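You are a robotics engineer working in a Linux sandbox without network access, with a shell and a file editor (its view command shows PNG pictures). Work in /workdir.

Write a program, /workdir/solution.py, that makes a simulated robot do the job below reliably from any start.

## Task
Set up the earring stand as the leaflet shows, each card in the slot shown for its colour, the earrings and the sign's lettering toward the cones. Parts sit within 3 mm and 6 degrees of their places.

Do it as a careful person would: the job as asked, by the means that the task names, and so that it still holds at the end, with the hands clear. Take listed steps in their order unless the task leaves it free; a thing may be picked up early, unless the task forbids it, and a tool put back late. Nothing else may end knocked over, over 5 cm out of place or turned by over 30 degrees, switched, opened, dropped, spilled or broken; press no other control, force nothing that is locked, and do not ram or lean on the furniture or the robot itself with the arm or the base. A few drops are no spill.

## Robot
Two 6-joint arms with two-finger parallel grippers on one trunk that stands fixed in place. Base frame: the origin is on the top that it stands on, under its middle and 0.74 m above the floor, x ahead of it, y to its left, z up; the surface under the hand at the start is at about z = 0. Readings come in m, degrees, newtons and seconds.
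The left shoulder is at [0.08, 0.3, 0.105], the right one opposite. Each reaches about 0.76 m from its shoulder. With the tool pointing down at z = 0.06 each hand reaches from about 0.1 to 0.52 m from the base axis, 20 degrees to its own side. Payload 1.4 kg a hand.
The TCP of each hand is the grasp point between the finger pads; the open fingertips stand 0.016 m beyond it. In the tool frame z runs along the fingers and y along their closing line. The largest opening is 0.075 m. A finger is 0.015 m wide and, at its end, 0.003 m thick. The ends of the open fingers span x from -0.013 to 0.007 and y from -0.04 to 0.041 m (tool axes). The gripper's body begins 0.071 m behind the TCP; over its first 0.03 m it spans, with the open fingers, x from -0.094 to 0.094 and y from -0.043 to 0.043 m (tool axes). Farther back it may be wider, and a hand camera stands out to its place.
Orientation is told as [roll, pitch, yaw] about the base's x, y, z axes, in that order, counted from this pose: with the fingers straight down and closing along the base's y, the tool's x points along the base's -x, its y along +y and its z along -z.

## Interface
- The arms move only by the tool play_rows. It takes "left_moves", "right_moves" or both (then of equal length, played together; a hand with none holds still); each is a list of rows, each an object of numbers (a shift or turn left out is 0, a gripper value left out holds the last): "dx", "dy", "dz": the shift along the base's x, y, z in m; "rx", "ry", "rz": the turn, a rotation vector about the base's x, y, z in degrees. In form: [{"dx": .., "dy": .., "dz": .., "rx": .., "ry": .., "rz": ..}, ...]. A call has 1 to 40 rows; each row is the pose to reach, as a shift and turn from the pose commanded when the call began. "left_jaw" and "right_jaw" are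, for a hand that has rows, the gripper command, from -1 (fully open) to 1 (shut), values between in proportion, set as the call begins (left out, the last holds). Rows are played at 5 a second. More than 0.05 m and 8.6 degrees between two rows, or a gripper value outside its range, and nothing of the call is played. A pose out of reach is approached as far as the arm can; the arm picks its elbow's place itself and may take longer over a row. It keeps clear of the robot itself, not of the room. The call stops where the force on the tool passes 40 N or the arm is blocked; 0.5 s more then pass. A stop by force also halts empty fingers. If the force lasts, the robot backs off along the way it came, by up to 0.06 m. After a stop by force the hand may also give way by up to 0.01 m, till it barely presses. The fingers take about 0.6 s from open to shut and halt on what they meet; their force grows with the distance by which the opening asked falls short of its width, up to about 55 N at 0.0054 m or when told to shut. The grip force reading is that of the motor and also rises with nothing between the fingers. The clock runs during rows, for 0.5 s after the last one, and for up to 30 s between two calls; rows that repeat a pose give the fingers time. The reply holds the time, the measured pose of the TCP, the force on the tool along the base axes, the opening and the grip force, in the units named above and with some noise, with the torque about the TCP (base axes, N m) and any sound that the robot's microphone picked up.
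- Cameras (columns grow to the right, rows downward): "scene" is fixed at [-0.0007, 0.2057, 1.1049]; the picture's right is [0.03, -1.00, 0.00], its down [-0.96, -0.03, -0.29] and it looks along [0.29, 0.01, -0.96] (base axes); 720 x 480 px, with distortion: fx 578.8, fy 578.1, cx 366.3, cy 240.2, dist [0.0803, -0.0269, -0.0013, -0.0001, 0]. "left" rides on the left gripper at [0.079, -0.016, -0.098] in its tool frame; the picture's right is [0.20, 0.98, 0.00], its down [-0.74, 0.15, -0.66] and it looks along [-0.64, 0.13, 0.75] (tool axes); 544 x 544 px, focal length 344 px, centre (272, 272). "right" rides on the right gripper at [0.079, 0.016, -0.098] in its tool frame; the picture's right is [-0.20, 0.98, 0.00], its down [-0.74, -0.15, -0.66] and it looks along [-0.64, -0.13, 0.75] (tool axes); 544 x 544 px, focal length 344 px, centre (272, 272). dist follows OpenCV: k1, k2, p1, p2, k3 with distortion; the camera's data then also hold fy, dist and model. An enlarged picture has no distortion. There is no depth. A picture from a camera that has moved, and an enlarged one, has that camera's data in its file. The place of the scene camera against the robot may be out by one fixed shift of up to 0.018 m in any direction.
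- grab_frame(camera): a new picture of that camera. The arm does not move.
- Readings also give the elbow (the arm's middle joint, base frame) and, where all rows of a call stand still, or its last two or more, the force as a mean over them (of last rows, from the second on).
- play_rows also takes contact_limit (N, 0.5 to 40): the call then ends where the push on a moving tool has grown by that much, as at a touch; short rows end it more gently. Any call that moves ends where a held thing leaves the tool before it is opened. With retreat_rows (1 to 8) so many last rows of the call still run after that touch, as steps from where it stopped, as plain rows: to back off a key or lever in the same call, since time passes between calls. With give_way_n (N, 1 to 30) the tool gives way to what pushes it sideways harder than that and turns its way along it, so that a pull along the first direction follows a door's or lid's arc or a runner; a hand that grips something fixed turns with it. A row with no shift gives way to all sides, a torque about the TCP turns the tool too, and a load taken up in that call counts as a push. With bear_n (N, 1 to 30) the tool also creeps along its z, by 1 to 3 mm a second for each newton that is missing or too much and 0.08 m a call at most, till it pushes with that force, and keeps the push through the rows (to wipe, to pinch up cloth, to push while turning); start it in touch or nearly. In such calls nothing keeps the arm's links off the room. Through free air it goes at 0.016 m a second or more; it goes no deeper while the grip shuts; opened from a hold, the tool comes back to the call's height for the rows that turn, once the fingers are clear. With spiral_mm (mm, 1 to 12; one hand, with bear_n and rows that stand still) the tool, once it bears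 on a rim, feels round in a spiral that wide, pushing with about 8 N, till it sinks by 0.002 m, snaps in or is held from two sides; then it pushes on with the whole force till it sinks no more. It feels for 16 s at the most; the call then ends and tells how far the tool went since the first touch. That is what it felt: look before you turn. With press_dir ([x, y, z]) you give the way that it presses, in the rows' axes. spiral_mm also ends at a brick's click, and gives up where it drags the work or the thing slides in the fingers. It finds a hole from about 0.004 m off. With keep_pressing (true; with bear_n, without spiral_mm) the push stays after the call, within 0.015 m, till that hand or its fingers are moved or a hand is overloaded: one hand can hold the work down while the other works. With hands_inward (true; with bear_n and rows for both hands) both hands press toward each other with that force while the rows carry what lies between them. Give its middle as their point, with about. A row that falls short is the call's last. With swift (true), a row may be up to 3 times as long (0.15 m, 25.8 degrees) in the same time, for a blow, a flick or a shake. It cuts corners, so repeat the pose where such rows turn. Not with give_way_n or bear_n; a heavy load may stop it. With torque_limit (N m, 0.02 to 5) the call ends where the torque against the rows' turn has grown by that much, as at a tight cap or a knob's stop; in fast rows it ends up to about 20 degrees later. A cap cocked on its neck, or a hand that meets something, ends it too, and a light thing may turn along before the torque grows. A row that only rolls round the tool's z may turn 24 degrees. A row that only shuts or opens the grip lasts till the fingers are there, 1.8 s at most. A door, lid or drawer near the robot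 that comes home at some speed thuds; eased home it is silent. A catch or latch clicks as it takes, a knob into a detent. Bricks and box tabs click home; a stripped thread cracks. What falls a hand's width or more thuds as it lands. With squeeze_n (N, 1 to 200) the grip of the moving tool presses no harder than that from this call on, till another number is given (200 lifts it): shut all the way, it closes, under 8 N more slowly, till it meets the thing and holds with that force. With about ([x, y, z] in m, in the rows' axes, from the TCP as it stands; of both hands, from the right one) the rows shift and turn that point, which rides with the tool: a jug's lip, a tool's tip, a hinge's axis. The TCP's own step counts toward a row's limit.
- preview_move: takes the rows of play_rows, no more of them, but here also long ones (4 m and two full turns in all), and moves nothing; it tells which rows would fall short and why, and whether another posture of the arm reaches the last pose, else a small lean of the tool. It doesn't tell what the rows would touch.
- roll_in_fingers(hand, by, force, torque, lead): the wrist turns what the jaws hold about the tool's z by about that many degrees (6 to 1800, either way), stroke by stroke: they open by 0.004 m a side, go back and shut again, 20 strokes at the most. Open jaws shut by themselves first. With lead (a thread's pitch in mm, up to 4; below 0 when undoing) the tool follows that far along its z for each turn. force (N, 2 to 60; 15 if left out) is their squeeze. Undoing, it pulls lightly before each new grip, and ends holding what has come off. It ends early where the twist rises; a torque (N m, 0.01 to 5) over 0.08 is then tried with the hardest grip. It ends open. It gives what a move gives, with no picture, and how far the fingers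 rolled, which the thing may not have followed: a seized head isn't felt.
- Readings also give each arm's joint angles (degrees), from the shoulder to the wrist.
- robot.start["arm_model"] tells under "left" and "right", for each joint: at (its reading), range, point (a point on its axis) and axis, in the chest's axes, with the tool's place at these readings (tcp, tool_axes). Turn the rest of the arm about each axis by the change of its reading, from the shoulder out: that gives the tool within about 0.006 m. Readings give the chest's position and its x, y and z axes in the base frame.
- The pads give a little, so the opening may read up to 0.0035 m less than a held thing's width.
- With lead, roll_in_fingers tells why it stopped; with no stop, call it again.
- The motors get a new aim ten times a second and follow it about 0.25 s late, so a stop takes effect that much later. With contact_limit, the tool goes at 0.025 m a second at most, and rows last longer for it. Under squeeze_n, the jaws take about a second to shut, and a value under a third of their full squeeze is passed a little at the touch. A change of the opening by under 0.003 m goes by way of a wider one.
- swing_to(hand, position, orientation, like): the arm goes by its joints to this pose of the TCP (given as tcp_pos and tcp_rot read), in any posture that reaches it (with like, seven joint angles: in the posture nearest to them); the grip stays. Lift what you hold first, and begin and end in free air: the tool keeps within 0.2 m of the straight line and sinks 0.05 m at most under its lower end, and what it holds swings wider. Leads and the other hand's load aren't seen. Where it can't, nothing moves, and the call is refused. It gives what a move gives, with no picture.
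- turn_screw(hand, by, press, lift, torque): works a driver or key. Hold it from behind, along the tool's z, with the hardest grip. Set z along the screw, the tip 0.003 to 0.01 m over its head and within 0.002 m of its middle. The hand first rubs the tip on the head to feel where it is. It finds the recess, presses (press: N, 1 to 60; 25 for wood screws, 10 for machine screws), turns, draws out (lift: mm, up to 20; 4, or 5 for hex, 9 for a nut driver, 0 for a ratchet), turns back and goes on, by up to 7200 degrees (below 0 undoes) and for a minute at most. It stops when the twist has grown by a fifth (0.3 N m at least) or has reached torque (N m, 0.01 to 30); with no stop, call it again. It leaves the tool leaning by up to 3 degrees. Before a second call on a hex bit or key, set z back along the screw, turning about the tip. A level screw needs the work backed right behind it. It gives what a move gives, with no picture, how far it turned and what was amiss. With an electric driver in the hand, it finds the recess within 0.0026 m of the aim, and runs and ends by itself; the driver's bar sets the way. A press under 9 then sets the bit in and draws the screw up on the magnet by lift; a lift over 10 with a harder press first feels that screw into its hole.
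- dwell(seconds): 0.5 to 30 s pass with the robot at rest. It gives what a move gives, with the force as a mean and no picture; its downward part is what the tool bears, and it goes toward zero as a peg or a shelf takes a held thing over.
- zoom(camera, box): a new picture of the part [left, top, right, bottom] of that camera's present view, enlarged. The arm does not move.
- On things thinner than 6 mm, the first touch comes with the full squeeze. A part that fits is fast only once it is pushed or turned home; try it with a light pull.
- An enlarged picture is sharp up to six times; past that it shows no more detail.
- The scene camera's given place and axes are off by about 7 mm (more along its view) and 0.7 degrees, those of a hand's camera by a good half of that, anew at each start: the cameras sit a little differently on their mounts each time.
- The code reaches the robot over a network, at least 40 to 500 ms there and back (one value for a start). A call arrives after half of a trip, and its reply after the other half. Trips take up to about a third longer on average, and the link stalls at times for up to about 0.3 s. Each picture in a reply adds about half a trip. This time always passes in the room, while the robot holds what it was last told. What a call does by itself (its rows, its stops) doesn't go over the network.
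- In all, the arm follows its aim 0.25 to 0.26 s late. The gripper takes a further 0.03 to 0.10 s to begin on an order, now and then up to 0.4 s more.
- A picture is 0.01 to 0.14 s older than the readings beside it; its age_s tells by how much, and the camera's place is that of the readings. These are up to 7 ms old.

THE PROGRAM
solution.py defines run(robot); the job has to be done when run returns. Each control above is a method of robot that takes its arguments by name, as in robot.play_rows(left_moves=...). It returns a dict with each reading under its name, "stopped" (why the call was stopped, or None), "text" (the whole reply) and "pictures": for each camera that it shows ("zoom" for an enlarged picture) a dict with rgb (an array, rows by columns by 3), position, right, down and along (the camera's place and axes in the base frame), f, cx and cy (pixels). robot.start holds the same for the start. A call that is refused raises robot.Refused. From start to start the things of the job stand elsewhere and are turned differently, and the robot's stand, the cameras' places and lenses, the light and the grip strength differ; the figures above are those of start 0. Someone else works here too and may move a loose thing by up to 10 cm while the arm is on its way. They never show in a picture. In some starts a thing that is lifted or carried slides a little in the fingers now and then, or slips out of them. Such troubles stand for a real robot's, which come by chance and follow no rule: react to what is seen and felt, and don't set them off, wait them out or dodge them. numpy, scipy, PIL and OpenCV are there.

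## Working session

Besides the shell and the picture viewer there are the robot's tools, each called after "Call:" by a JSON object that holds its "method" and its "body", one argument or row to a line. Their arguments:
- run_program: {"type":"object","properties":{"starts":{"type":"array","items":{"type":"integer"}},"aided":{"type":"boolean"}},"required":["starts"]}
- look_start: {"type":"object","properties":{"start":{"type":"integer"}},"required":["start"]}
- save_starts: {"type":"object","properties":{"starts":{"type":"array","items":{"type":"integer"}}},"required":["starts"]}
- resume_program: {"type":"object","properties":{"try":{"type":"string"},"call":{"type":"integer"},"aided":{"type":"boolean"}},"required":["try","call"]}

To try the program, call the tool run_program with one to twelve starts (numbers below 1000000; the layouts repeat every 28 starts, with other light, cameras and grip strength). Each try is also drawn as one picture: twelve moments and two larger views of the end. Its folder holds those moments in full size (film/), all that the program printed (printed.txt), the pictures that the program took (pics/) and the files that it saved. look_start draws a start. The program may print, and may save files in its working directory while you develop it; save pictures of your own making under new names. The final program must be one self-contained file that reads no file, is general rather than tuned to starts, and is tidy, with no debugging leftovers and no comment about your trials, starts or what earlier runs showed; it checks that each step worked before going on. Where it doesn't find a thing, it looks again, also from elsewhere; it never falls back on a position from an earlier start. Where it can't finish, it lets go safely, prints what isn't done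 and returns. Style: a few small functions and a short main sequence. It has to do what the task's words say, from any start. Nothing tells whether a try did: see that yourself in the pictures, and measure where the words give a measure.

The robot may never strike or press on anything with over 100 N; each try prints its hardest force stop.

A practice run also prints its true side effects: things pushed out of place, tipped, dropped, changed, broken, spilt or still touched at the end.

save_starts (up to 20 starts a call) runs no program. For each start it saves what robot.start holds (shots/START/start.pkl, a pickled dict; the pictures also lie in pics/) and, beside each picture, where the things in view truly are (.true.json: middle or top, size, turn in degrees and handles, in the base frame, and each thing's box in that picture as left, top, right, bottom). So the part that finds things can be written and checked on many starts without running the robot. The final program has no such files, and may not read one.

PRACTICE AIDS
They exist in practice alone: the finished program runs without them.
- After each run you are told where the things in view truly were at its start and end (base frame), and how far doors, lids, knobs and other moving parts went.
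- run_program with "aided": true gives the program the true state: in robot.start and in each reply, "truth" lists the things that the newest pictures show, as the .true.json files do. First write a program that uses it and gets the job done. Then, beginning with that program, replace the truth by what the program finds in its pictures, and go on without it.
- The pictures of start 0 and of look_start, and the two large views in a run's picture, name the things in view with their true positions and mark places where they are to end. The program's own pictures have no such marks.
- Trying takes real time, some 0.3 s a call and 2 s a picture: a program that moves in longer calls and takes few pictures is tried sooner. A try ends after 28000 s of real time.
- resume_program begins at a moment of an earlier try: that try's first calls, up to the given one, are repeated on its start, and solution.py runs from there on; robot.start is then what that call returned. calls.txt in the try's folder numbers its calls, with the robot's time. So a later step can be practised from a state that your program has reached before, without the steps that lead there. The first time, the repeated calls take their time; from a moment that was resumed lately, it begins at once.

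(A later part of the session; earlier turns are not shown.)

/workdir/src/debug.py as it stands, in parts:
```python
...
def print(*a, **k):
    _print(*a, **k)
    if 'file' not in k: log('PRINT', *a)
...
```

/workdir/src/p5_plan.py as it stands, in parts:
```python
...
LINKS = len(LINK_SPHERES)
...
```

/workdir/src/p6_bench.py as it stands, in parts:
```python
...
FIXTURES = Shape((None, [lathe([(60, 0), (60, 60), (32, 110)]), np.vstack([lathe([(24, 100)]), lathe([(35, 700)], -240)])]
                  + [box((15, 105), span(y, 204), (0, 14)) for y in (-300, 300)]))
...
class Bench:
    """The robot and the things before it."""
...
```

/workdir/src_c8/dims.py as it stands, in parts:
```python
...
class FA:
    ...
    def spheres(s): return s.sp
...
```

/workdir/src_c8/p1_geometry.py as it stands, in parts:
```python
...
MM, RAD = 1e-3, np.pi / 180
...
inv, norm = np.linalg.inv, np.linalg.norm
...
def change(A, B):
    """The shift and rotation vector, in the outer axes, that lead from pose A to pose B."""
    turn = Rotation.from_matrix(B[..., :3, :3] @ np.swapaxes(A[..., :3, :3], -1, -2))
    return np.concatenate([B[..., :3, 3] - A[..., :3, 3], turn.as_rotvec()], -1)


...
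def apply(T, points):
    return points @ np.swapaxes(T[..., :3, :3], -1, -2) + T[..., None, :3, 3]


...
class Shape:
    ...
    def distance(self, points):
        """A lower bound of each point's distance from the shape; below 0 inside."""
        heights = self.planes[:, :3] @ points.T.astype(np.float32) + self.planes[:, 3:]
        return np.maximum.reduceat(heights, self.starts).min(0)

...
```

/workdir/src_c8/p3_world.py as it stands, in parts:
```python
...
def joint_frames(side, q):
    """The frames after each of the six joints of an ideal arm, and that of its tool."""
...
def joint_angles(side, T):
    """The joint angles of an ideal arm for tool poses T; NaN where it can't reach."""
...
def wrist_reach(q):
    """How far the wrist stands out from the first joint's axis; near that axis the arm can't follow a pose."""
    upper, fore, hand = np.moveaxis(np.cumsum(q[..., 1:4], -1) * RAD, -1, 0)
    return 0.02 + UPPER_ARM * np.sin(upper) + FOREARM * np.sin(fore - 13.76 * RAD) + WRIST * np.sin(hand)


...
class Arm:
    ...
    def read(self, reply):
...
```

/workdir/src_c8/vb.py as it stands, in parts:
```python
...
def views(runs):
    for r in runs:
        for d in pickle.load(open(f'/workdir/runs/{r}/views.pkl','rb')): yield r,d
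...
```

```bash
cd /workdir/src; cat ev.sh at.sh; ls ../runs | tail -15; ls ../runs/021_start134; cat debug.py
```

```text
#!/bin/bash
# ev.sh run [from_call to_call]: compact events
python - "$@" <<'P'
import sys,re
lo,hi=(int(sys.argv[2]),int(sys.argv[3])) if len(sys.argv)>3 else (0,1e9)
out=[]
for l in open(f'/workdir/runs/{sys.argv[1]}/log.txt'):
    m=re.match(r'\[(\d+)\|\d+\|\d+\] +(.*)',l)
    if not m or not lo<=int(m[1])<=hi: continue
    c,t=m[1],m[2]
    if t.startswith('ov'): out.append(t.split()[0][2:]+t.split()[1][0]+''.join(':'+x for x in re.findall(r'\*([a-z ]+\d+)',t)))
    elif t.startswith('fit'): out.append('f'+t.split()[-1][1:])
    elif t.startswith('mark'): out.append('m'+t.split()[-1])
    elif t.startswith('jaws') and ' 0.0 ->' in t: out.append('shut'+t.split()[4])
    elif t.startswith('spotted') and len(t)>9: out.append(re.sub(' +',' ',t))
    elif re.match('DROP|PRINT|TRUTH|TAKE|REVIEW',t): out.append('\n'+c+' '+re.sub(' +',' ',t.replace('PRINT Trying again:','!').replace('display ','').replace('stopped in row','row'))[:105]+' |')
    elif re.match('ROUTE|INSERT|inspected',t): out.append(re.sub(r"[',]| +(?= )",'',t.replace('inspected','insp')))
print(*out)
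P
#!/bin/bash
# at.sh run pattern before after: compact events around each PRINT matching pattern
for c in $(grep -E "PRINT.*($2)" /workdir/runs/$1/log.txt | sed -E 's/^\[([0-9]+).*/\1/'); do echo "-- $1"; /workdir/src/ev.sh $1 $((c-$3)) $((c+$4)) | tr -d '\n' | cut -c1-${5:-650}; echo; done
020_start87
020_start98
020_start99
021_start113
021_start114
021_start116
021_start118
021_start120
021_start122
021_start124
021_start127
021_start130
021_start132
021_start134
021_start41
calls.txt
film
film.png
log.txt
ov001.jpg
ov002.jpg
ov003.jpg
ov004.jpg
ov005.jpg
ov006.jpg
ov007.jpg
ov008.jpg
ov009.jpg
ov010.jpg
ov011.jpg
ov012.jpg
ov013.jpg
ov014.jpg
ov015.jpg
ov016.jpg
ov017.jpg
ov018.jpg
ov019.jpg
ov020.jpg
ov021.jpg
ov022.jpg
ov023.jpg
ov024.jpg
ov025.jpg
ov026.jpg
ov027.jpg
ov028.jpg
ov029.jpg
ov030.jpg
ov031.jpg
ov032.jpg
ov033.jpg
ov034.jpg
ov035.jpg
ov036.jpg
ov037.jpg
ov038.jpg
ov039.jpg
ov040.jpg
ov041.jpg
ov042.jpg
ov043.jpg
ov044.jpg
ov045.jpg
ov046.jpg
ov047.jpg
ov048.jpg
ov049.jpg
ov050.jpg
ov051.jpg
ov052.jpg
ov053.jpg
ov054.jpg
ov055.jpg
ov056.jpg
ov057.jpg
ov058.jpg
ov059.jpg
ov060.jpg
ov061.jpg
ov062.jpg
ov063.jpg
ov064.jpg
ov065.jpg
ov066.jpg
ov067.jpg
ov068.jpg
ov069.jpg
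ov070.jpg
ov071.jpg
ov072.jpg
ov073.jpg
ov074.jpg
ov075.jpg
ov076.jpg
ov077.jpg
ov078.jpg
pics
printed.txt
solution.py
views.pkl

# ================= DEBUG
import pickle, time, traceback
np.set_printoptions(precision=1, suppress=True, linewidth=200)
DBG = dict(n=0, goal=None, views=[], t0=time.time(), calls=0)
LOG = open('log.txt', 'w')
def log(*a): __import__('builtins').print('[%d|%.0f|%.0f]' % (DBG['calls'], time.time() - DBG['t0'], time.process_time()), *a, flush=True, file=LOG)
def _wrap(name, before=None, after=None):
    f = globals()[name]
    def g(*a, **k):
        if before: before(*a, **k)
        r = f(*a, **k)
        if after: after(r, *a, **k)
        return r
    globals()[name] = g
def _rel(b):
    if not DBG['goal']: return ''
    part, seat, turn = DBG['goal']
    if not part.found(): return ''
    S = seat_pose(b, part, seat); X = inv(S) @ part.pose() @ inv(turn)
    return 'rel %s' % (change(EYE, X) / UNITS)
def _obs(m, b, view, *wanted):
    DBG['n'] += 1; DBG['calls'] += 1
    cv2.imwrite('ov%03d.jpg' % DBG['n'], overlay(view, [t for t in b.placed() if t is not b.table]), [1, 88])
    DBG['views'].append(dict(n=DBG['n'], png=cv2.imencode('.jpg', view.image.astype(np.uint8), [1, 96])[1], f=view.f, c=view.centre, T=view.camera.pose(), cam=view.camera.name,
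        things=[(t.name, t.pose(), t.parent.name if t.parent else None) for t in view.things if t.found()], spheres=[a.spheres() for a in b.arms]))
    log('  ov%d' % DBG['n'], view.camera.name, ' '.join('%s%s%.0f' % ('*' * (t in wanted), t.name[:4], x * 100) for t, x in m.items()), _rel(b))
_wrap('observe', after=_obs)
_drive = drive
def drive(b, arm, postures, touching=False):
    try: _drive(b, arm, postures, touching)
    finally:
        r = DBG['reply']; T = joint_frames(arm.side, postures[-1])[-1]
        log('    ', arm.name[0], len(postures), traceback.extract_stack()[-2].name, 'err', change(T, arm.reading)[:3] / MM, 'F', r[arm.name + '_wrist_force'], 'op %.1f' % (arm.opening * 1e3), _rel(b), r['stopped'] or '', *[l for l in r['text'].split('\n') if not any(l.startswith(k) for k in ('time', 'left_', 'right_', 'chest', 'left joints', 'right joints'))])
def _sj(r, b, arm, o, **k): log('     jaws', arm.name[0], '%.1f -> %.1f' % (o * 1e3, arm.opening * 1e3), DBG['reply'][arm.name + '_gripper_force'])
_wrap('set_jaws', after=_sj)
_read = Arm.read
def _rd(self, reply): DBG['reply'] = reply; DBG['calls'] += self.side > 0 and self.q is not None; _read(self, reply)
Arm.read = _rd
def _ins(b, part, seat, turn): DBG['goal'] = part, seat, turn; log('INSERT', part.name)
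_wrap('insert', before=_ins)
def _tk(b, part, arm, grip): DBG['goal'] = None; log('fric', arm.friction * 10, 'bias', arm.bias * 10); log('TAKE', part.name, arm.name, 'at', grip.pose[:3, 3] * 1e3, 'z', grip.pose[:3, 2], 'x', grip.pose[:3, 0])
_wrap('take', before=_tk)

def _vt(t):
    T = t.pose(); return '%s yaw %.0f up %.2f' % (t.middle() * 1e3, np.degrees(np.arctan2(T[1, 0], T[0, 0])), T[2, 2])
_spot = spot
def spot(view, things, guesses=()):
    r = _spot(view, things, guesses); log('   spotted', *[t.name + ' ' + _vt(t) for t in r]); return r
_wrap('best_fit', after=lambda r, v, t, g: log('     fit', t.name, '%.2f' % r.score))
_wrap('assign', after=lambda r, c: log('   assign', r))
_wrap('inspect', after=lambda r, b, t, *a: log('   inspected', t.name, r, _vt(t)))
_wrap('sort_cards', after=lambda r, b: log('CARDS', [c for c in sorted(b.cards, key=lambda c: (b.cards[c].pivot[1, 3], b.cards[c].pivot[0, 3]))]))
_wrap('plan_route', after=lambda r, b, p, s: log('ROUTE', p.name, r[0] and [x.arm.name for x in r[0]], '%.1f' % r[2]))
def _rec(b, p): DBG['goal'] = None; log('RECOVER', p.name, [(f.name, f.lineno) for f in traceback.extract_tb(__import__('sys').exc_info()[2])][-6:])
_wrap('recover', before=_rec)
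_print = print
def print(*a, **k):
    _print(*a, **k)
    if 'file' not in k: log('PRINT', *a)
def _sv(r, b):
    for t in [b.plinth] + b.rails + b.cones: log('FOUND', t.name, _vt(t))
    log('SURVEYED')
    if globals().get('ONLY_SURVEY'): raise Trouble('survey only')
_wrap('survey', after=_sv)
_run = run
def run(robot):
    try: _run(robot)
    except Exception: log(traceback.format_exc()); _print(traceback.format_exc()[-600:])
    pickle.dump(DBG['views'], open('views.pkl', 'wb'))
_wrap('mark_score', after=lambda r, *a: log('     mark %.2f' % r))
_wrap('relocate', before=lambda b, t: (DBG.update(watch=t.name), log('RELOCATE', t.name)))
_wrap('review', before=lambda b: log('REVIEW'))
class _Spy:
    def __init__(s, r): s.r = r
    def __getattr__(s, k):
        f = getattr(s.r, k)
        if k not in ('grab_frame', 'zoom'): return f
        def g(**a):
            r = f(**a); T = r.get('truth') or []; T = T['things'] if isinstance(T, dict) else T
            for t in T:
                if DBG.get('watch') and all(w in t['name'] for w in DBG['watch'].split()):
                    line = ' '.join(str(t.get(k)) for k in ('name', 'centre', 'yaw', 'tilt', 'foot_top_z'))
                    if line not in DBG.setdefault('told', set()) and t['centre'][2] < .2: DBG['told'].add(line); log('      TRUTH', line)
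            return r
        return g
_run2 = run
def run(robot): _run2(_Spy(robot))
_wrap('calibrate', before=lambda b: log('CALIBRATE'))
_wrap('loosen', before=lambda b: log('PRINT LOOSEN'))
_wrap('drag', before=lambda b, p: log('PRINT DRAG', p.name, _vt(p)), after=lambda r, b, p: log('PRINT DRAGGED to', p.last * 1e3))
```

```bash
cd /workdir/src; ./ev.sh 021_start134 150 240 | cut -c1-220 | head -70
```

```text
56s:plin93 57l:side98 insp side True [352.9 326. 70.3] yaw -3 up 0.40 ROUTE side [left right] 20.1 
156 TAKE side left at [ 0. 48. 152.] z [ 0. 0.9 -0.5] x [0. 0.5 0.9] | 58l:side93 59l:side88 shut6.0 
164 TRUTH stepped side [0.356, 0.325, 0.088] -4.0 66 [0.042, 0.134] | 60l:side94 
167 TAKE side right at [ 0. 52. 55.] z [-0. -0.9 -0.5] x [-0. -0.5 0.9] | 61r:side92 shut5.7 INSERT side 
180 TRUTH stepped side [0.205, -0.181, 0.139] 83.0 2 [0.036, 0.241] | 62r:side96 63s 
183 TRUTH stepped side [0.193, -0.167, 0.146] 85.0 7 [0.04, 0.253] | 64r:side93 65s 
187 ! the right arm was stopped: out of reach | 
188 TRUTH stepped side [0.193, -0.167, 0.147] 85.0 8 [0.04, 0.254] | 66r:side94 67s:plin71 
191 TRUTH slate plinth [0.236, -0.057, 0.018] 84.0 0 [0.0, 0.036] | 68l:plin89 insp plinth True [232.2 -55.7 19.4] yaw 84 up 1.00 ROUTE side [right] 11.8 INSERT side 
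194 ! the right arm was stopped: out of reach | 69r:side93 
197 ! Trouble('the right arm was stopped: out of reach') | ROUTE side [right left right] 14.5 
197 ! no free way was found | 70r:side95 71s:plin88 ROUTE side [right left right] 14.6 
204 TAKE side left at [ 0. -38. 24.] z [-0. -0. 1.] x [ 0. -1. -0.] | 72l:side83 shut5.4 
214 TAKE side right at [ 0. 30. 78.] z [ 0. 0.3 -1. ] x [0. 1. 0.3] | 73r:side89 
221 ! the hand didn't get to the side | 74l:side51 75s:plin89 ROUTE side [left right] 12.2 
228 TAKE side right at [ 0. 48. 130.] z [-0. -0.3 -1. ] x [ 0. 1. -0.3] | 76r:side38 
231 ! the side isn't where it was | 77l:side16 78s:plin89 
237 PRINT SKIPPED side |
```

```bash
cd /workdir/runs/021_start134; awk -F'[][|]' '$2>=174 && $2<=232' log.txt | grep -v TRUTH | cut -c1-260 | sed -e 's/  */ /g' | head -75; sed -n 186,196p calls.txt | cut -c1-200
```

```text
[174|1274|204] r 1 glide err [-0.1 0.5 -0.5] F [0.4, -1.1, -0.4] op 32.0 
[175|1278|204] jaws r 0.0 -> 5.7 35.2
[176|1280|204] jaws l 32.0 -> 31.6 0.1
[177|1293|206] l 8 follow err [-2.2 0.4 2.9] F [0.5, -0.2, -0.1] op 31.6 
[177|1293|206] INSERT side
[178|1306|207] l 21 follow err [0.7 1. 2. ] F [0.6, 0.1, 1.1] op 31.6 rel [ 320.6 -236. 488.7 -110.5 93.4 47. ] 
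[180|1377|216] r 51 follow err [-0.1 -0.4 -1.2] F [0.4, 0.0, 0.1] op 5.6 rel [-5.2 -0.9 31.5 0.8 -0.1 -0.3] 
[181|1382|217] ov62 right plin82 card76 cone86 oran99 *side96 rel [-6.7 -2.8 30.4 2.6 0.3 -0.5]
[182|1389|218] ov63 scene plin67 card88 part100 side87 side97 rail86 cone93 yell87 oran100 blac100 gree100 pink96 rel [-6.7 -2.7 30.4 2.7 0.3 -0.5]
[183|1393|218] r 9 follow err [-0.5 2.8 13.7] F [-4.6, 3.6, 10.8] op 5.6 rel [ 1.6 -3. 38.5 -6.1 2.6 0.9] 
[184|1397|219] ov64 right plin92 card62 *side93 cone94 yell98 oran87 pink89 rel [ 1.8 -2.5 38.3 -6.2 3. 1.2]
[185|1403|220] ov65 scene plin67 card90 part93 side81 side100 rail62 rail92 cone78 yell100 oran99 blac100 gree100 pink92 rel [ 1.8 -2.3 38.4 -6.1 3. 1.2]
[186|1406|220] r 3 glide err [-0.6 1.8 14.7] F [-5.9, 4.1, 12.4] op 5.6 rel [ 0.1 -3. 38.9 -6.3 3.2 0.9] 
[187|1408|220] r 3 glide err [-1. 2.3 15.2] F [-6.2, 4.2, 9.1] op 5.6 rel [ 0.6 -2.7 39.5 -6.5 3.3 0.9] right hand out of reach, approached as far as the arm can: row 1 (row 1: the arm would meet the robot's body; short by 0.006 m and 2.0 degrees)
[187|1408|220] PRINT Trying again: the right arm was stopped: out of reach
[187|1408|220] RECOVER side [('insert', 1972), ('settle', 1459), ('glide', 1446), ('drive', 2203), ('drive', 1402), ('play', 1390)]
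[188|1410|220] jaws l 57.6 -> 57.6 0.0
[189|1415|221] ov66 right plin86 card55 *side94 cone93 yell100 oran100 gree100 pink95 
[190|1768|335] ov67 scene *plin71 card54 part91 side90 side96 rail73 rail88 cone86 yell87 oran95 blac95 gree100 pink91 
[190|1768|335] RELOCATE plinth
[191|1780|336] l 24 follow err [0.1 0.1 0.5] F [-0.5, 1.1, -0.1] op 57.6 
[192|1782|336] ov68 left *plin89 part43 side99 cone91 sign77 
[192|1782|336] inspected plinth True [232.2 -55.7 19.4] yaw 84 up 1.00
[192|1783|336] ROUTE side ['right'] 11.8
[192|1783|336] INSERT side
[193|1791|336] l 24 follow err [0.2 0.7 2.1] F [0.1, -0.1, 0.3] op 57.6 rel [ 1.1 -2.6 39.6 -6.5 3.2 1. ] 
[194|1792|336] r 2 follow err [-0.9 1. 3.6] F [-6.3, 4.3, 11.3] op 5.6 rel [ 1.1 -2.6 39.6 -6.5 3.2 1. ] right hand out of reach, approached as far as the arm can: row 1 (row 1: the arm would meet the robot's body; short by 0.004 m and 1.0 degrees)
[194|1792|336] PRINT Trying again: the right arm was stopped: out of reach
[194|1792|336] RECOVER side [('travel', 1441), ('follow', 2282), ('follow', 1424), ('drive', 2203), ('drive', 1402), ('play', 1390)]
[195|1794|336] jaws l 75.0 -> 74.7 0.1
[196|1798|337] ov69 right plin87 card52 *side93 cone97 yell100 oran97 gree100 pink94 
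[197|2003|402] r 66 follow err [ -50.4 355.1 -224.2] F [-5.6, 4.4, 11.1] op 5.6 right hand out of reach, approached as far as the arm can: row 1 (row 1: the arm would meet the robot's body; short by 0.003 m and 1.0 degrees)
[197|2003|402] PRINT Trying again: Trouble('the right arm was stopped: out of reach')
[197|2004|402] ROUTE side ['right', 'left', 'right'] 14.5
[197|2057|432] PRINT Trying again: no free way was found
[197|2057|432] RECOVER side [('mount', 2072), ('hand_over', 1904), ('travel', 1437), ('find_path', 1043)]
[198|2092|432] jaws l 75.0 -> 74.7 0.0
[199|2095|432] ov70 right plin86 card55 *side95 cone98 yell100 oran97 gree100 pink100 
[201|2392|523] r 54 follow err [ 1. -2.1 -16.2] F [-0.1, 0.1, 0.6] op 5.6 
[202|2397|524] ov71 scene *plin88 card53 part96 side97 side94 rail85 rail91 cone100 cone85 yell80 oran100 blac100 gree100 pink95 
[202|2400|525] ROUTE side ['right', 'left', 'right'] 14.6
[204|2418|525] r 28 follow err [ 2.6 -2.4 -20.5] F [-0.5, 0.6, 0.7] op 5.6 
[204|2418|525] fric [0.8 2.2 1.8 2.2 1.9 0.9] bias [-0.2 0.4 -1.2 -1.1 0.4 0.6]
[204|2418|525] TAKE side left at [ 0. -38. 24.] z [-0. -0. 1.] x [ 0. -1. -0.]
[205|2422|525] jaws l 32.0 -> 32.8 0.0
[206|2434|525] l 22 follow err [1.1 0.2 0. ] F [-0.3, 0.1, 0.6] op 32.8 
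[207|2437|527] ov72 left plin87 card78 *side83 cone95 cone100 oran34 gree100 
[208|2443|527] l 7 follow err [1. 0.6 0.5] F [-0.4, 0.4, -0.7] op 32.8 
[209|2448|527] jaws l 0.0 -> 5.4 35.4
[210|2451|527] jaws r 32.0 -> 31.6 0.0
[211|2455|527] r 7 follow err [ 2.1 -1.6 -15.1] F [0.5, 0.9, 0.3] op 31.6 
[213|2477|528] r 32 follow err [ 3. -2.4 -13. ] F [-0.1, -0.5, 0.4] op 31.6 
[214|2484|528] l 13 follow err [-0.9 -0.3 -2. ] F [0.7, -0.1, -0.8] op 5.4 
[214|2484|528] fric [1.5 0.5 2.1 2.9 0.5 2.1] bias [ 3.7 3.4 -5.8 5.7 -2.9 7.2]
[214|2484|528] TAKE side right at [ 0. 30. 78.] z [ 0. 0.3 -1. ] x [0. 1. 0.3]
[215|2486|528] jaws r 32.0 -> 31.6 0.1
[216|2502|530] r 33 follow err [ 0.6 -1.8 -12.4] F [-0.2, -0.2, -0.3] op 31.6 
[217|2512|532] ov73 right plin95 part62 side95 rail96 rail66 *side89 
[218|2532|534] r 18 follow err [ -8.2 -7.2 -10.7] F [-1.1, -4.8, 1.5] op 31.6 
[219|2535|534] r 3 glide err [ -4.7 -5.9 -13.6] F [-1.3, -5.6, -2.2] op 31.6 
[220|2537|534] r 3 glide err [ -4.7 -5.1 -13.5] F [-1.0, -5.5, -1.7] op 31.6 
[221|2540|534] r 3 glide err [ -3.2 -4.1 -13.6] F [-1.3, -5.7, -1.0] op 31.6 
[221|2540|534] PRINT Trying again: the hand didn't get to the side
[221|2540|534] RECOVER side [('mount', 2072), ('hand_over', 1906), ('g', 2184), ('take', 1822)]
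[222|2555|537] ov74 left *side51 
[223|2562|537] jaws r 57.6 -> 57.8 0.0
[224|2570|538] r 9 follow err [ 3.8 -0.3 -9.8] F [-0.2, 1.0, -0.2] op 57.8 
[225|2590|539] r 34 follow err [ -0.1 -5.5 -13.8] F [0.2, 0.5, -1.3] op 57.8 
[226|2600|539] l 22 follow err [-1.6 0. -3.4] F [-0.3, 1.4, -1.3] op 5.4 
[227|2605|540] ov75 scene *plin89 card53 part93 side88 rail87 rail93 cone82 sign0 yell75 oran100 blac100 gree100 pink82 
[227|2607|540] ROUTE side ['left', 'right'] 12.2
[228|2618|541] l 21 follow err [-0.4 -1.6 -2.8] F [-0.5, -0.6, -0.9] op 5.5 
[228|2618|541] fric [1.2 3.3 2.8 3.3 3.9 3.6] bias [ 1.2 18.1 -20.5 11.6 -5.1 20.4]
[228|2618|541] TAKE side right at [ 0. 48. 130.] z [-0. -0.3 -1. ] x [ 0. 1. -0.3]
[229|2621|541] jaws r 32.0 -> 31.5 0.2
186 655.9 s play_rows
187 657.0 s play_rows
188 658.3 s play_rows
189 659.0 s grab_frame
190 689.5 s zoom
191 696.4 s play_rows
192 696.7 s grab_frame
193 703.2 s play_rows
194 704.3 s play_rows
195 705.5 s play_rows
196 706.0 s grab_frame
```

```bash
cd /workdir/src; cat vw.py; cat th.py; python vw.py 021_start134 2 1.0 o65 o67; grep -n "183" ../runs/021_start134/calls.txt | head -3; ls ../runs/021_start134/film
```

```text
# usage: vw.py run cols scale n1 n2 ...  (raw views; prefix o for overlay)
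import sys,pickle,cv2,numpy as np
sys.path.insert(0,'/workdir/dev');from mont import mont
run=sys.argv[1];V=None;ims=[]
for a in sys.argv[4:]:
    if ':' in a: run,a=a.split(':');V=None
    if a[0]=='o': im=cv2.imread(f'/workdir/runs/{run}/ov{int(a[1:]):03d}.jpg');im=cv2.resize(im,None,fx=1/1.5*float(sys.argv[3]),fy=1/1.5*float(sys.argv[3]),interpolation=cv2.INTER_AREA)
    else:
        V=V or {d['n']:d for d in pickle.load(open(f'/workdir/runs/{run}/views.pkl','rb'))}
        im=cv2.imdecode(V[int(a)]['png'],1)[...,::-1];im=(255*(im/255.)**.75).astype(np.uint8);im=cv2.resize(im,None,fx=float(sys.argv[3]),fy=float(sys.argv[3]),interpolation=cv2.INTER_AREA)
    ims.append(np.ascontiguousarray(im))
mont(ims,int(sys.argv[2]),'/workdir/v/a.png',1,sys.argv[4:])
# dry run from a logged state: th.py run:view:part ...
exec(open('/workdir/src/tf.py').read().replace("endswith('tf.py')","endswith('no')"));exec(open('/workdir/src/sim.py').read().split('\n',1)[1])
from collections import Counter
for _n in ("side","rail","card","sign"): globals()[_n+"_kind"]=(lambda k:lambda:k)(KINDS[_n])
def state(arg):
    run,n,name=arg.replace('+',' ').split(':');d={d['n']:d for d in pickle.load(open(f'/workdir/runs/{run}/views.pkl','rb'))}[int(n)]
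    b=Bench(R0(0));steps=leaflet_steps(b);part=None
    for t in b.things: t.pivot=None
    for n,P,par in d['things']:
        t=next((t for t in b.things if t.name==n and t.pivot is None),None)
        if t and par not in('left','right'):
            t.put(None,P,np.zeros(6))
            if n==name and not par: part=t
    fence_off(b,0);part.rests=part.kind.falls
    for a in b.arms: setq(a,[0,-70,150,20,0,0],0)
    free=lambda se:all(norm(t.pose()[:3,3]-(b.plinth.pose()@se.pose)[:3,3])>.01 for t in b.placed() if t.kind)
    return b,part,next([x for x in se if free(x)] for st in steps for p,se in st if p is part and any(map(free,se)))
def blockers(b,part):
    g=part.kind.grips;out=[]
    for a in b.arms:
        q=a.solve(part.pose()@g.pose);k=np.flatnonzero(joint_room(q)>2)
        if not len(k): continue
        gaps=gauge(b,a,skip=(part,b.other(a)))(q[k],g.width[k]+.008);n=np.isfinite(pose_costs(b,a,part,g,part.pose(),part.kind.rise)).sum()
        out.append('%s reach %d ok %d best: %s'%(a.name[0],len(k),n,' / '.join('w%.0f %s'%(g.width[k[i]]*1e3,why(b,a,q[k[i]],g.width[k[i]]+.008,(part,))) for i in np.argsort(-gaps)[:2])))
    return '\n   '.join(out)
if sys.argv[0].endswith('th.py'):
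  for arg in sys.argv[1:]:
    b,part,seats=state(arg);r=plan_route(b,part,seats)
    print(arg,part.middle()*1e3,'up',part.pose()[2,:3],r[0] and [(x.arm.name[0],x.grip.width) for x in r[0]],'\n  ',blockers(b,part),flush=True)
183:183 652.0 s play_rows
00_0s.png
01_32s.png
02_68s.png
03_111s.png
04_151s.png
05_195s.png
06_258s.png
07_333s.png
08_420s.png
09_603s.png
10_808s.png
11_966s.png
```

View /workdir/v/a.png

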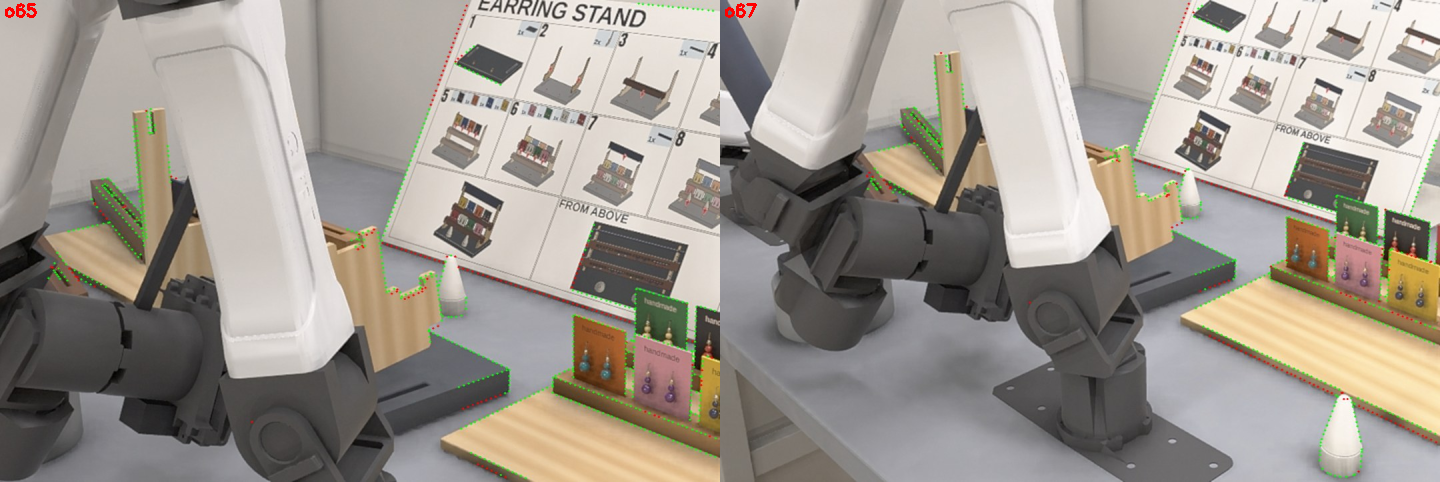

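```bash
cd /workdir/src; export OMP_NUM_THREADS=1; cat > /tmp/a.py <<'E'
import sys; sys.argv=['x']
exec(open('/workdir/src/th.py').read())
V={d['n']:d for d in pickle.load(open('/workdir/runs/021_start134/views.pkl','rb'))}
for n in (63,65,67):
    m,r=V[n]['spheres'][1]
    g=FIXTURES.distance(m)-r
    k=np.argsort(g[2:])[:4]+2
    print(n,[(i,(m[i]*1e3).round(),round(g[i]*1e3)) for i in k])
    m2,r2=V[n]['spheres'][0]
    D=cdist(m[LINKS:],m[:6])-r[LINKS:,None]-r[:6];print(D.min(),np.unravel_index(D.argmin(),D.shape))
    D=cdist(m,m2)-r[:,None]-r2;print(D.min())
print(V[67]['T'][:3,3])
E
python /tmp/a.py; cat ../runs/021_start134/printed.txt | head -20
```

```text
63 [(np.int64(10), array([ -43., -110.,  209.]), 35), (np.int64(89), array([  68., -150.,   66.]), 41), (np.int64(46), array([  65., -179.,   66.]), 41), (np.int64(94), array([  56., -148.,   68.]), 42)]
0.03743071658656697 (np.int64(97), np.int64(1))
0.20932307575563858
65 [(np.int64(10), array([-63., -96., 171.]), 27), (np.int64(51), array([  52., -174.,   54.]), 28), (np.int64(46), array([  65., -174.,   54.]), 29), (np.int64(12), array([ -47., -119.,   80.]), 30)]
0.03821652559672615 (np.int64(101), np.int64(2))
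0.19074936191888953
67 [(np.int64(10), array([-63., -95., 169.]), 27), (np.int64(51), array([  52., -174.,   54.]), 28), (np.int64(46), array([  65., -175.,   55.]), 29), (np.int64(12), array([ -47., -119.,   79.]), 30)]
0.03763122538507737 (np.int64(101), np.int64(2))
0.18995972350734447
[-0.32 -0.75  0.4 ]
Trying again: test drop
Trying again: no free way was found
Trying again: the right arm was stopped: out of reach
Trying again: the right arm was stopped: out of reach
Trying again: Trouble('the right arm was stopped: out of reach')
Trying again: no free way was found
Trying again: the hand didn't get to the side
Trying again: the side isn't where it was
SKIPPED side
Giving up: structure
Not done: side, rail, rail, cone, cone, sign, yellow card, blue card, orange card, black card, red card, white card, green card, pink card
```

View /workdir/runs/021_start134/film/09_603s.png

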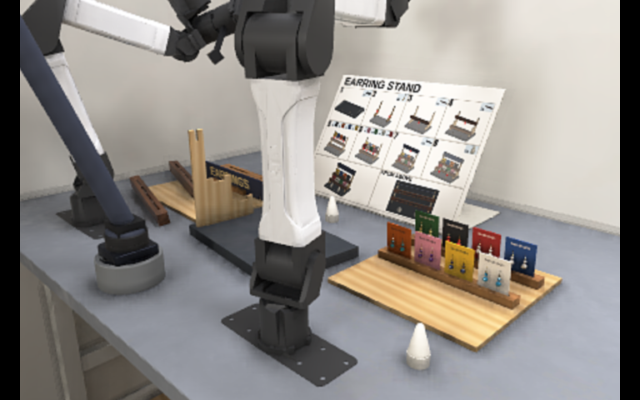

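```bash
cd /workdir/src; export OMP_NUM_THREADS=1; cat > /tmp/a.py <<'E'
import sys; sys.argv=['x']
exec(open('/workdir/src/th.py').read())
b=Bench(R0(0));a=b.arms[1]
V={d['n']:d for d in pickle.load(open('/workdir/runs/021_start134/views.pkl','rb'))}
for n in (62,64,66,69):
    T=V[n]['T']@inv(a.camera.pivot);print(n,joint_angles(-1,T),T[:3,3]*1e3)
m,r=V[65]['spheres'][1]
np.set_printoptions(precision=0,suppress=True)
print(np.c_[m,r][:LINKS]*1e3);print(np.c_[m,r][-28:]*1e3)
print([ (j['range']) for j in b.robot.start['arm_model']['right']['joints']] if 'joints' in b.robot.start['arm_model']['right'] else b.robot.start['arm_model']['right'])
E
python /tmp/a.py; grep -l "out of reach" ../runs/0{18,19,20,21}*/log.txt | while read f; do echo $f; grep "approached as far" $f | head -2 | cut -c1-300; done
```

```text
62 [117.57   1.86 143.51  78.78 -44.72  36.58] [ 147.38 -174.4   101.34]
64 [119.96  13.87 141.85  80.68 -47.9   29.69] [ 141.22 -164.72  100.78]
66 [119.99  14.31 141.7   81.17 -47.85  29.33] [ 141.06 -164.99  101.65]
69 [120.    14.29 141.67  81.21 -47.85  29.26] [ 140.96 -164.92  101.8 ]
[[  78. -319.   42.   52.]
 [  67. -302.  102.   55.]
 [  48. -272.  171.   40.]
 [  41. -263.  224.   40.]
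 [  34. -252.  283.   42.]
 [  24. -238.  360.   58.]
 [  -5. -191.  335.   52.]
 [ -19. -167.  287.   40.]
 [ -35. -142.  246.   40.]
 [ -50. -117.  205.   40.]
 [ -63.  -96.  171.   48.]
 [ -55. -106.  108.   38.]
 [ -47. -119.   80.   38.]]
[[  40. -125.   59.   15.]
 [  38. -146.   60.   15.]
 [  36. -168.   61.   15.]
 [  34. -189.   62.   15.]
 [  50. -125.   83.   15.]
 [  48. -146.   84.   15.]
 [  46. -167.   86.   15.]
 [  44. -188.   87.   15.]
 [  60. -124.  108.   15.]
 [  58. -146.  109.   15.]
 [  56. -167.  110.   15.]
 [  54. -188.  111.   15.]
 [  70. -124.  132.   15.]
 [  68. -145.  133.   15.]
 [  66. -166.  134.   15.]
 [  64. -188.  135.   15.]
 [  73. -167.  231.   22.]
 [  26. -156.  149.    9.]
 [  32. -158.  161.    9.]
 [  38. -159.  173.    9.]
 [  44. -161.  184.    9.]
 [  50. -162.  196.    9.]
 [  56. -164.  207.    9.]
 [  62. -166.  219.    9.]
 [  20. -155.   71.   19.]
 [  27. -154.  107.   34.]
 [  -1. -151.  118.   34.]
 [ -29. -148.  130.   34.]]
{'at': [0.39, 26.37, 0.0, 73.23, 82.06, 89.8, 0.31], 'range': [[-148.0, 173.0], [-88.0, 118.0], [0.0, 0.0], [2.0, 175.0], [-88.0, 88.0], [2.0, 178.0], [-118.0, 118.0]], 'point': [[0.06, -0.3, -0.0409], [0.08, -0.2998, 0.0], [0.08, -0.2998, 0.0], [0.1973, -0.299, 0.2366], [0.4488, -0.2973, 0.2549], [0.4862, -0.2971, 0.1797], [0.4457, -0.2972, 0.1456]], 'axis': [[0.0, 0.0, 1.0], [-0.0068, 1.0, 0.0], [0.0, 0.0, 0.0], [-0.0068, 1.0, 0.0], [-0.0068, 1.0, 0.0], [-0.9996, -0.0068, 0.029], [-0.029, 0.0034, -0.9996]], 'slides': [False, False, False, False, False, False, False], 'tcp': [0.3979, -0.2969, 0.0159], 'tool_axes': [[-0.9996, -0.0014, 0.029], [-0.0013, 1.0, 0.0034], [-0.029, 0.0034, -0.9996]]}
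../runs/018_start34/log.txt
../runs/018_start41/log.txt
../runs/018_start42/log.txt
[146|943|134]      l 44 follow err [-263.   284.9   93.6] F [-0.3, 0.1, 0.4] op 22.1   left hand out of reach, approached as far as the arm can: row 26 (row 26: the arm can't take that pose from this posture; short by 0.013 m and 1.0 degrees)
../runs/018_start43/log.txt
../runs/018_start53/log.txt
../runs/019_start66/log.txt
../runs/019_start74/log.txt
[896|4844|788]      r 6 follow err [ 5.   2.1 32.5] F [0.4, -0.4, 0.1] op 54.2   right hand out of reach, approached as far as the arm can: row 2 (row 2: the arm would meet the robot's body; short by 0.008 m and 1.0 degrees)
[914|4917|797]      r 52 follow err [ 7.8 15.6 51.1] F [0.0, -0.4, -1.3] op 26.6 rel [-33.9 -12.1  87.8  -4.6  22.   -6.7]  right hand out of reach, approached as far as the arm can: row 19 (row 19: the arm would meet the other arm; short by 0.02 m and 7.0 degrees)
../runs/020_start106/log.txt
[166|988|127]      r 11 follow err [-10.1 -14.   34.8] F [-0.5, -0.8, 0.1] op 48.3   right hand out of reach, approached as far as the arm can: row 4 (row 4: the arm would meet the other arm; short by 0.005 m and 0.0 degrees)
../runs/021_start116/log.txt
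../runs/021_start127/log.txt
../runs/021_start134/log.txt
[187|1408|220]      r 3 glide err [-1.   2.3 15.2] F [-6.2, 4.2, 9.1] op 5.6 rel [ 0.6 -2.7 39.5 -6.5  3.3  0.9]  right hand out of reach, approached as far as the arm can: row 1 (row 1: the arm would meet the robot's body; short by 0.006 m and 2.0 degrees)
[194|1792|336]      r 2 follow err [-0.9  1.   3.6] F [-6.3, 4.3, 11.3] op 5.6 rel [ 1.1 -2.6 39.6 -6.5  3.2  1. ]  right hand out of reach, approached as far as the arm can: row 1 (row 1: the arm would meet the robot's body; short by 0.004 m and 1.0 degrees)
```

```bash
cd /workdir/src; export OMP_NUM_THREADS=1; cat > /tmp/a.py <<'E'
import sys; sys.argv=['x']
exec(open('/workdir/src/th.py').read())
V={d['n']:d for d in pickle.load(open('/workdir/runs/021_start134/views.pkl','rb'))}
d=V[67];im=cv2.imdecode(d['png'],1)[...,::-1];im=(255*(im/255.)**.6).astype(np.uint8).copy();S=2;im=cv2.resize(im,None,fx=S,fy=S,interpolation=cv2.INTER_CUBIC)
m,r=d['spheres'][1];f=np.mean(d['f'])
def pr(p):
    L=apply(inv(d['T']),p);return (L[:,:2]/L[:,2:]*d['f']+d['c'])*S,L[:,2]
u,z=pr(m)
for i in list(range(LINKS))+list(range(len(m)-28,len(m))): cv2.circle(im,tuple(map(int,u[i])),int(r[i]/z[i]*f*S),(0,255,0),1)
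for h,R in((0,60),(60,60),(110,32)):
    a=np.linspace(0,6.3,80);u,z=pr(np.c_[R*np.cos(a),R*np.sin(a),h+0*a]*MM)
    for x in u: cv2.circle(im,tuple(map(int,x)),1,(0,0,255),-1)
cv2.imwrite('/workdir/v/a.png',im[:,:900])
E
python /tmp/a.py
```

```text
(no output)
```

View /workdir/v/a.png

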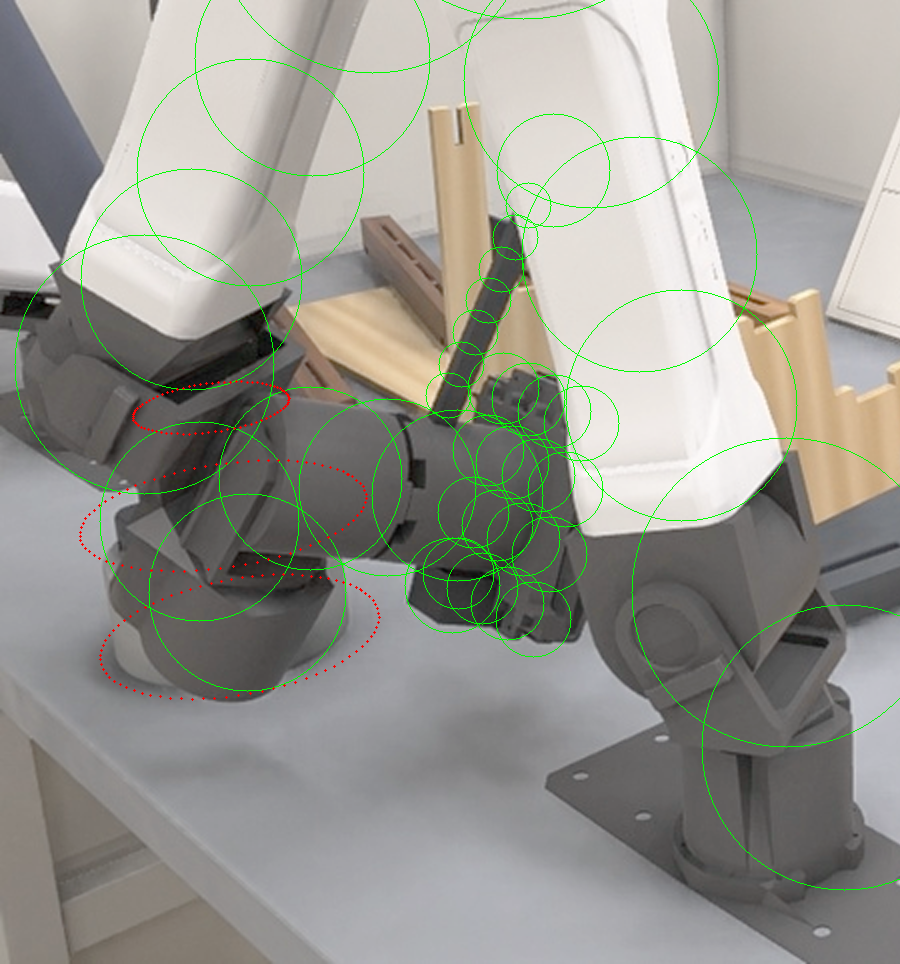

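```bash
cd /workdir/runs/019_start74; awk -F'[][|]' '$2>=890 && $2<=899' log.txt | grep -v TRUTH | cut -c1-200 | sed -e 's/  */ /g'; cd ../020_start106;  awk -F'[][|]' '$2>=160 && $2<=175' log.txt | grep -v TRUTH | cut -c1-200 | sed -e 's/  */ /g'
```

```text
[890|4813|782] r 8 follow err [3. 7. 1.3] F [-0.5, -1.7, -0.6] op 45.8 rel [ 0. 0. 0. 0. -0. 40.] 
[891|4816|783] ov308 right plin89 part88 side50 side90 rail68 rail94 red 0 whit17 *cone89 rel [-0.5 0. 0. -0.1 0.2 40. ]
[891|4820|786] ROUTE cone ['right'] 6.2
[891|4820|786] fric [0.9 1.9 1.9 2.3 1.8 1.1] bias [-0.5 0.6 -1.7 5.3 -0.1 -0.3]
[891|4820|786] TAKE cone right at [-3.1 5.4 27.8] z [ 0.2 -0.4 -0.9] x [ 0.4 -0.8 0.5]
[892|4824|786] jaws r 54.0 -> 54.2 0.1
[894|4840|787] r 64 follow err [-0.4 0.7 0.4] F [0.6, 0.0, 1.0] op 54.2 
[895|4842|788] ov309 right card100 *cone87 
[896|4844|788] r 6 follow err [ 5. 2.1 32.5] F [0.4, -0.4, 0.1] op 54.2 right hand out of reach, approached as far as the arm can: row 2 (row 2: the arm would meet the robot's body; short by 
[896|4844|788] PRINT Trying again: the right arm was stopped: out of reach
[896|4844|788] RECOVER cone [('travel', 1354), ('follow', 2146), ('follow', 1337), ('drive', 2070), ('drive', 1315), ('play', 1303)]
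[897|4845|788] jaws l 75.0 -> 75.0 0.0
[898|4846|788] jaws r 72.2 -> 72.1 0.2
[899|4850|788] r 10 follow err [0.1 1.6 0.6] F [0.5, 0.7, -1.1] op 72.1 
[160|954|123] ov57 left plin98 card90 part65 side64 side93 rail15 gree98 *rail95 rel [-0.5 -0. 0.3 -0.3 0. 0.1]
[160|956|124] ROUTE rail ['right'] 6.9
[161|962|124] l 16 follow err [-1.3 0.1 1.6] F [0.0, 0.0, 0.5] op 47.9 rel [-0.5 -0. 0.3 -0.3 0. 0.1] 
[161|962|124] fric [1.4 1.5 1.7 1.4 1.8 1.9] bias [-1.4 1. -1.1 0.8 -0. 1. ]
[161|962|124] TAKE rail right at [40. 0. 21.] z [-0.5 0. -0.9] x [ 0.9 -0. -0.5]
[162|964|124] jaws r 48.0 -> 48.3 0.1
[164|981|126] r 47 follow err [ 2.2 -0.9 0.9] F [0.4, -1.5, -1.2] op 48.3 
[165|985|127] ov58 right part53 *rail67 sign94 
[166|988|127] r 11 follow err [-10.1 -14. 34.8] F [-0.5, -0.8, 0.1] op 48.3 right hand out of reach, approached as far as the arm can: row 4 (row 4: the arm would meet the other arm; short by
[166|988|127] PRINT Trying again: the right arm was stopped: out of reach
[166|988|127] RECOVER rail [('take', 1732), ('travel', 1354), ('follow', 1337), ('drive', 2091), ('drive', 1315), ('play', 1303)]
[167|990|127] jaws l 73.9 -> 73.9 0.1
[168|991|127] jaws r 74.3 -> 74.5 0.0
[169|998|128] r 17 follow err [ 1.2 -0.9 -5.3] F [0.3, 3.3, 1.4] op 74.5 
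[171|1009|128] r 36 follow err [ 0.1 0.5 -1.1] F [-0.1, -0.1, 0.0] op 74.5 
[172|1012|129] ov59 scene *plin98 card94 part88 side98 side95 rail83 rail98 sign100 
[172|1012|129] RELOCATE rail
[173|1020|130] l 18 follow err [ 0.1 -0.1 1.2] F [0.7, -0.4, 0.8] op 73.9 
[174|1026|131] ov60 left part95 *rail49 sign95 
[175|1036|133] l 10 follow err [0.1 0.6 0. ] F [0.4, -0.8, 0.0] op 73.9 
```

```bash
cd /workdir/src; cat build.sh; cat xs.py; cat > xp.py <<'E'

def run(robot):
    b=Bench(robot); out=[]; rng2=np.random.default_rng(1)
    for arm in b.arms:
        Q=rng2.uniform([-140,-75,30,-85,-80,-112],[140,80,170,85,80,112],(200000,6))
        m,r=arm.spheres(Q[:20000]); Q=Q[:20000]
        low=(m[:,6:,2]-r[6:]).min(1)
        near=((abs(m[:,6:,0])<.1)&(m[:,6:,1]*arm.side<.2)&(m[:,6:,2]<.25)).any(1)
        Q=Q[near&(low>-.03)&(wrist_reach(Q)>.06)][:130]
        for q in Q:
            mid=np.r_[q[0],-20,70,20,0,0]
            path=np.vstack([np.linspace(arm.q,mid,5)[1:],np.linspace(mid,q,37)[1:]])
            rows=change(arm.aim,joint_frames(arm.side,path)[-1])/[1,1,1,RAD,RAD,RAD]
            try: t=robot.preview_move(**{arm.name+'_moves':[dict(zip(("dx","dy","dz","rx","ry","rz"),map(float,x))) for x in rows]})['text']
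            except robot.Refused as e: t='REF '+str(e)
            out.append((arm.side,path,t))
    import pickle; pickle.dump(out,open('probe.pkl','wb'))
    for o in out[:3]: print(o[2][:500])
E
./build.sh xp.py
```

```text
#!/bin/bash
# usage: build.sh [extra files...]  (no args = final)
cd /workdir/src; cat p[1-9]_*.py "$@" > /workdir/solution.py; python -c "import ast;ast.parse(open('/workdir/solution.py').read())" && wc -l /workdir/solution.py
ONLY_SURVEY = True
2181 /workdir/solution.py
```

Call:
{"method": "run_program", "body": {
  "starts": [134]
}}

```text
start 134: the program ran to its end; ended at 92 s after 260 calls; force stops 0; side effects: none; picture: runs/022_start134/film.png
truly, at the start (base frame, m): slate plinth middle [0.236, -0.057, 0.018], turned 84.0 degrees; stepped side middle [0.45, 0.333, 0.112], turned -3.0 degrees; slotted rail middle [0.318, 0.371, 0.022], turned -108.0 degrees; stepped side middle [0.442, 0.189, 0.112], turned -3.0 degrees; slotted rail middle [0.186, 0.303, 0.019], turned 75.0 degrees; ring cone middle [0.142, -0.451, 0.027], turned 37.0 degrees; red display card middle [0.408, -0.388, 0.044], turned -90.0 degrees; white display card middle [0.328, -0.444, 0.044], turned -90.0 degrees; green display card middle [0.408, -0.276, 0.044], turned -90.0 degrees; pink display card middle [0.328, -0.332, 0.044], turned -90.0 degrees; yellow display card middle [0.328, -0.388, 0.044], turned -90.0 degrees; blue display card middle [0.408, -0.444, 0.044], turned -90.0 degrees; orange display card middle [0.328, -0.276, 0.044], turned -90.0 degrees; black display card middle [0.408, -0.332, 0.044], turned -90.0 degrees; earring sign middle [0.376, 0.261, 0.033], turned -93.0 degrees; rail board middle [0.338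, 0.263, 0.014], turned -93.0 degrees
truly, at the end (base frame, m): slate plinth middle [0.236, -0.057, 0.018], turned 84.0 degrees; stepped side middle [0.45, 0.333, 0.112], turned -3.0 degrees; slotted rail middle [0.318, 0.371, 0.022], turned -108.0 degrees; stepped side middle [0.442, 0.189, 0.112], turned -3.0 degrees; slotted rail middle [0.186, 0.303, 0.019], turned 75.0 degrees; ring cone middle [0.142, -0.451, 0.027], turned 37.0 degrees; red display card middle [0.408, -0.388, 0.044], turned -90.0 degrees; white display card middle [0.328, -0.444, 0.044], turned -90.0 degrees; green display card middle [0.408, -0.276, 0.044], turned -90.0 degrees; pink display card middle [0.328, -0.332, 0.044], turned -90.0 degrees; yellow display card middle [0.328, -0.388, 0.044], turned -90.0 degrees; blue display card middle [0.408, -0.444, 0.044], turned -90.0 degrees; orange display card middle [0.328, -0.276, 0.044], turned -90.0 degrees; black display card middle [0.408, -0.332, 0.044], turned -90.0 degrees; earring sign middle [0.376, 0.261, 0.033], turned -93.0 degrees; rail board middle [0.338, 0.263, 0.014], turned -93.0 degrees
left hand would fall short: row 23, 24, 25, 26, 27, 28, 29, 30, 31, 32, 33, 34, 35, 36, 37, 38, 39, 40 (row 23: the arm would meet the robot's body; short by 0.008 m and 2.0 degrees; no clear posture reaches the last pose from here; it does with the tool turned by [-8.0, -27.0, -10.0] degrees about the base axes)
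left hand would fall short: row 7, 8, 9, 10, 11, 12, 13, 14, 15, 16, 17, 18, 19, 20, 21, 22, 23, 24, 25, 26, 27, 28, 29, 30, 31, 32, 33, 34, 35, 36, 37, 38, 39, 40 (row 7: the arm would meet the robot's body; short by 0.003 m and 0.0 degrees; no clear posture reaches the last pose from here; it does with the tool turned by [8.0, 11.0, -7.0] degrees about the base axes)
left hand would fall short: row 35 (row 35: joint 4 at its end (1 is at the shoulder); short by 0.005 m and 258.0 degrees; another posture of the arm reaches the last pose)
```

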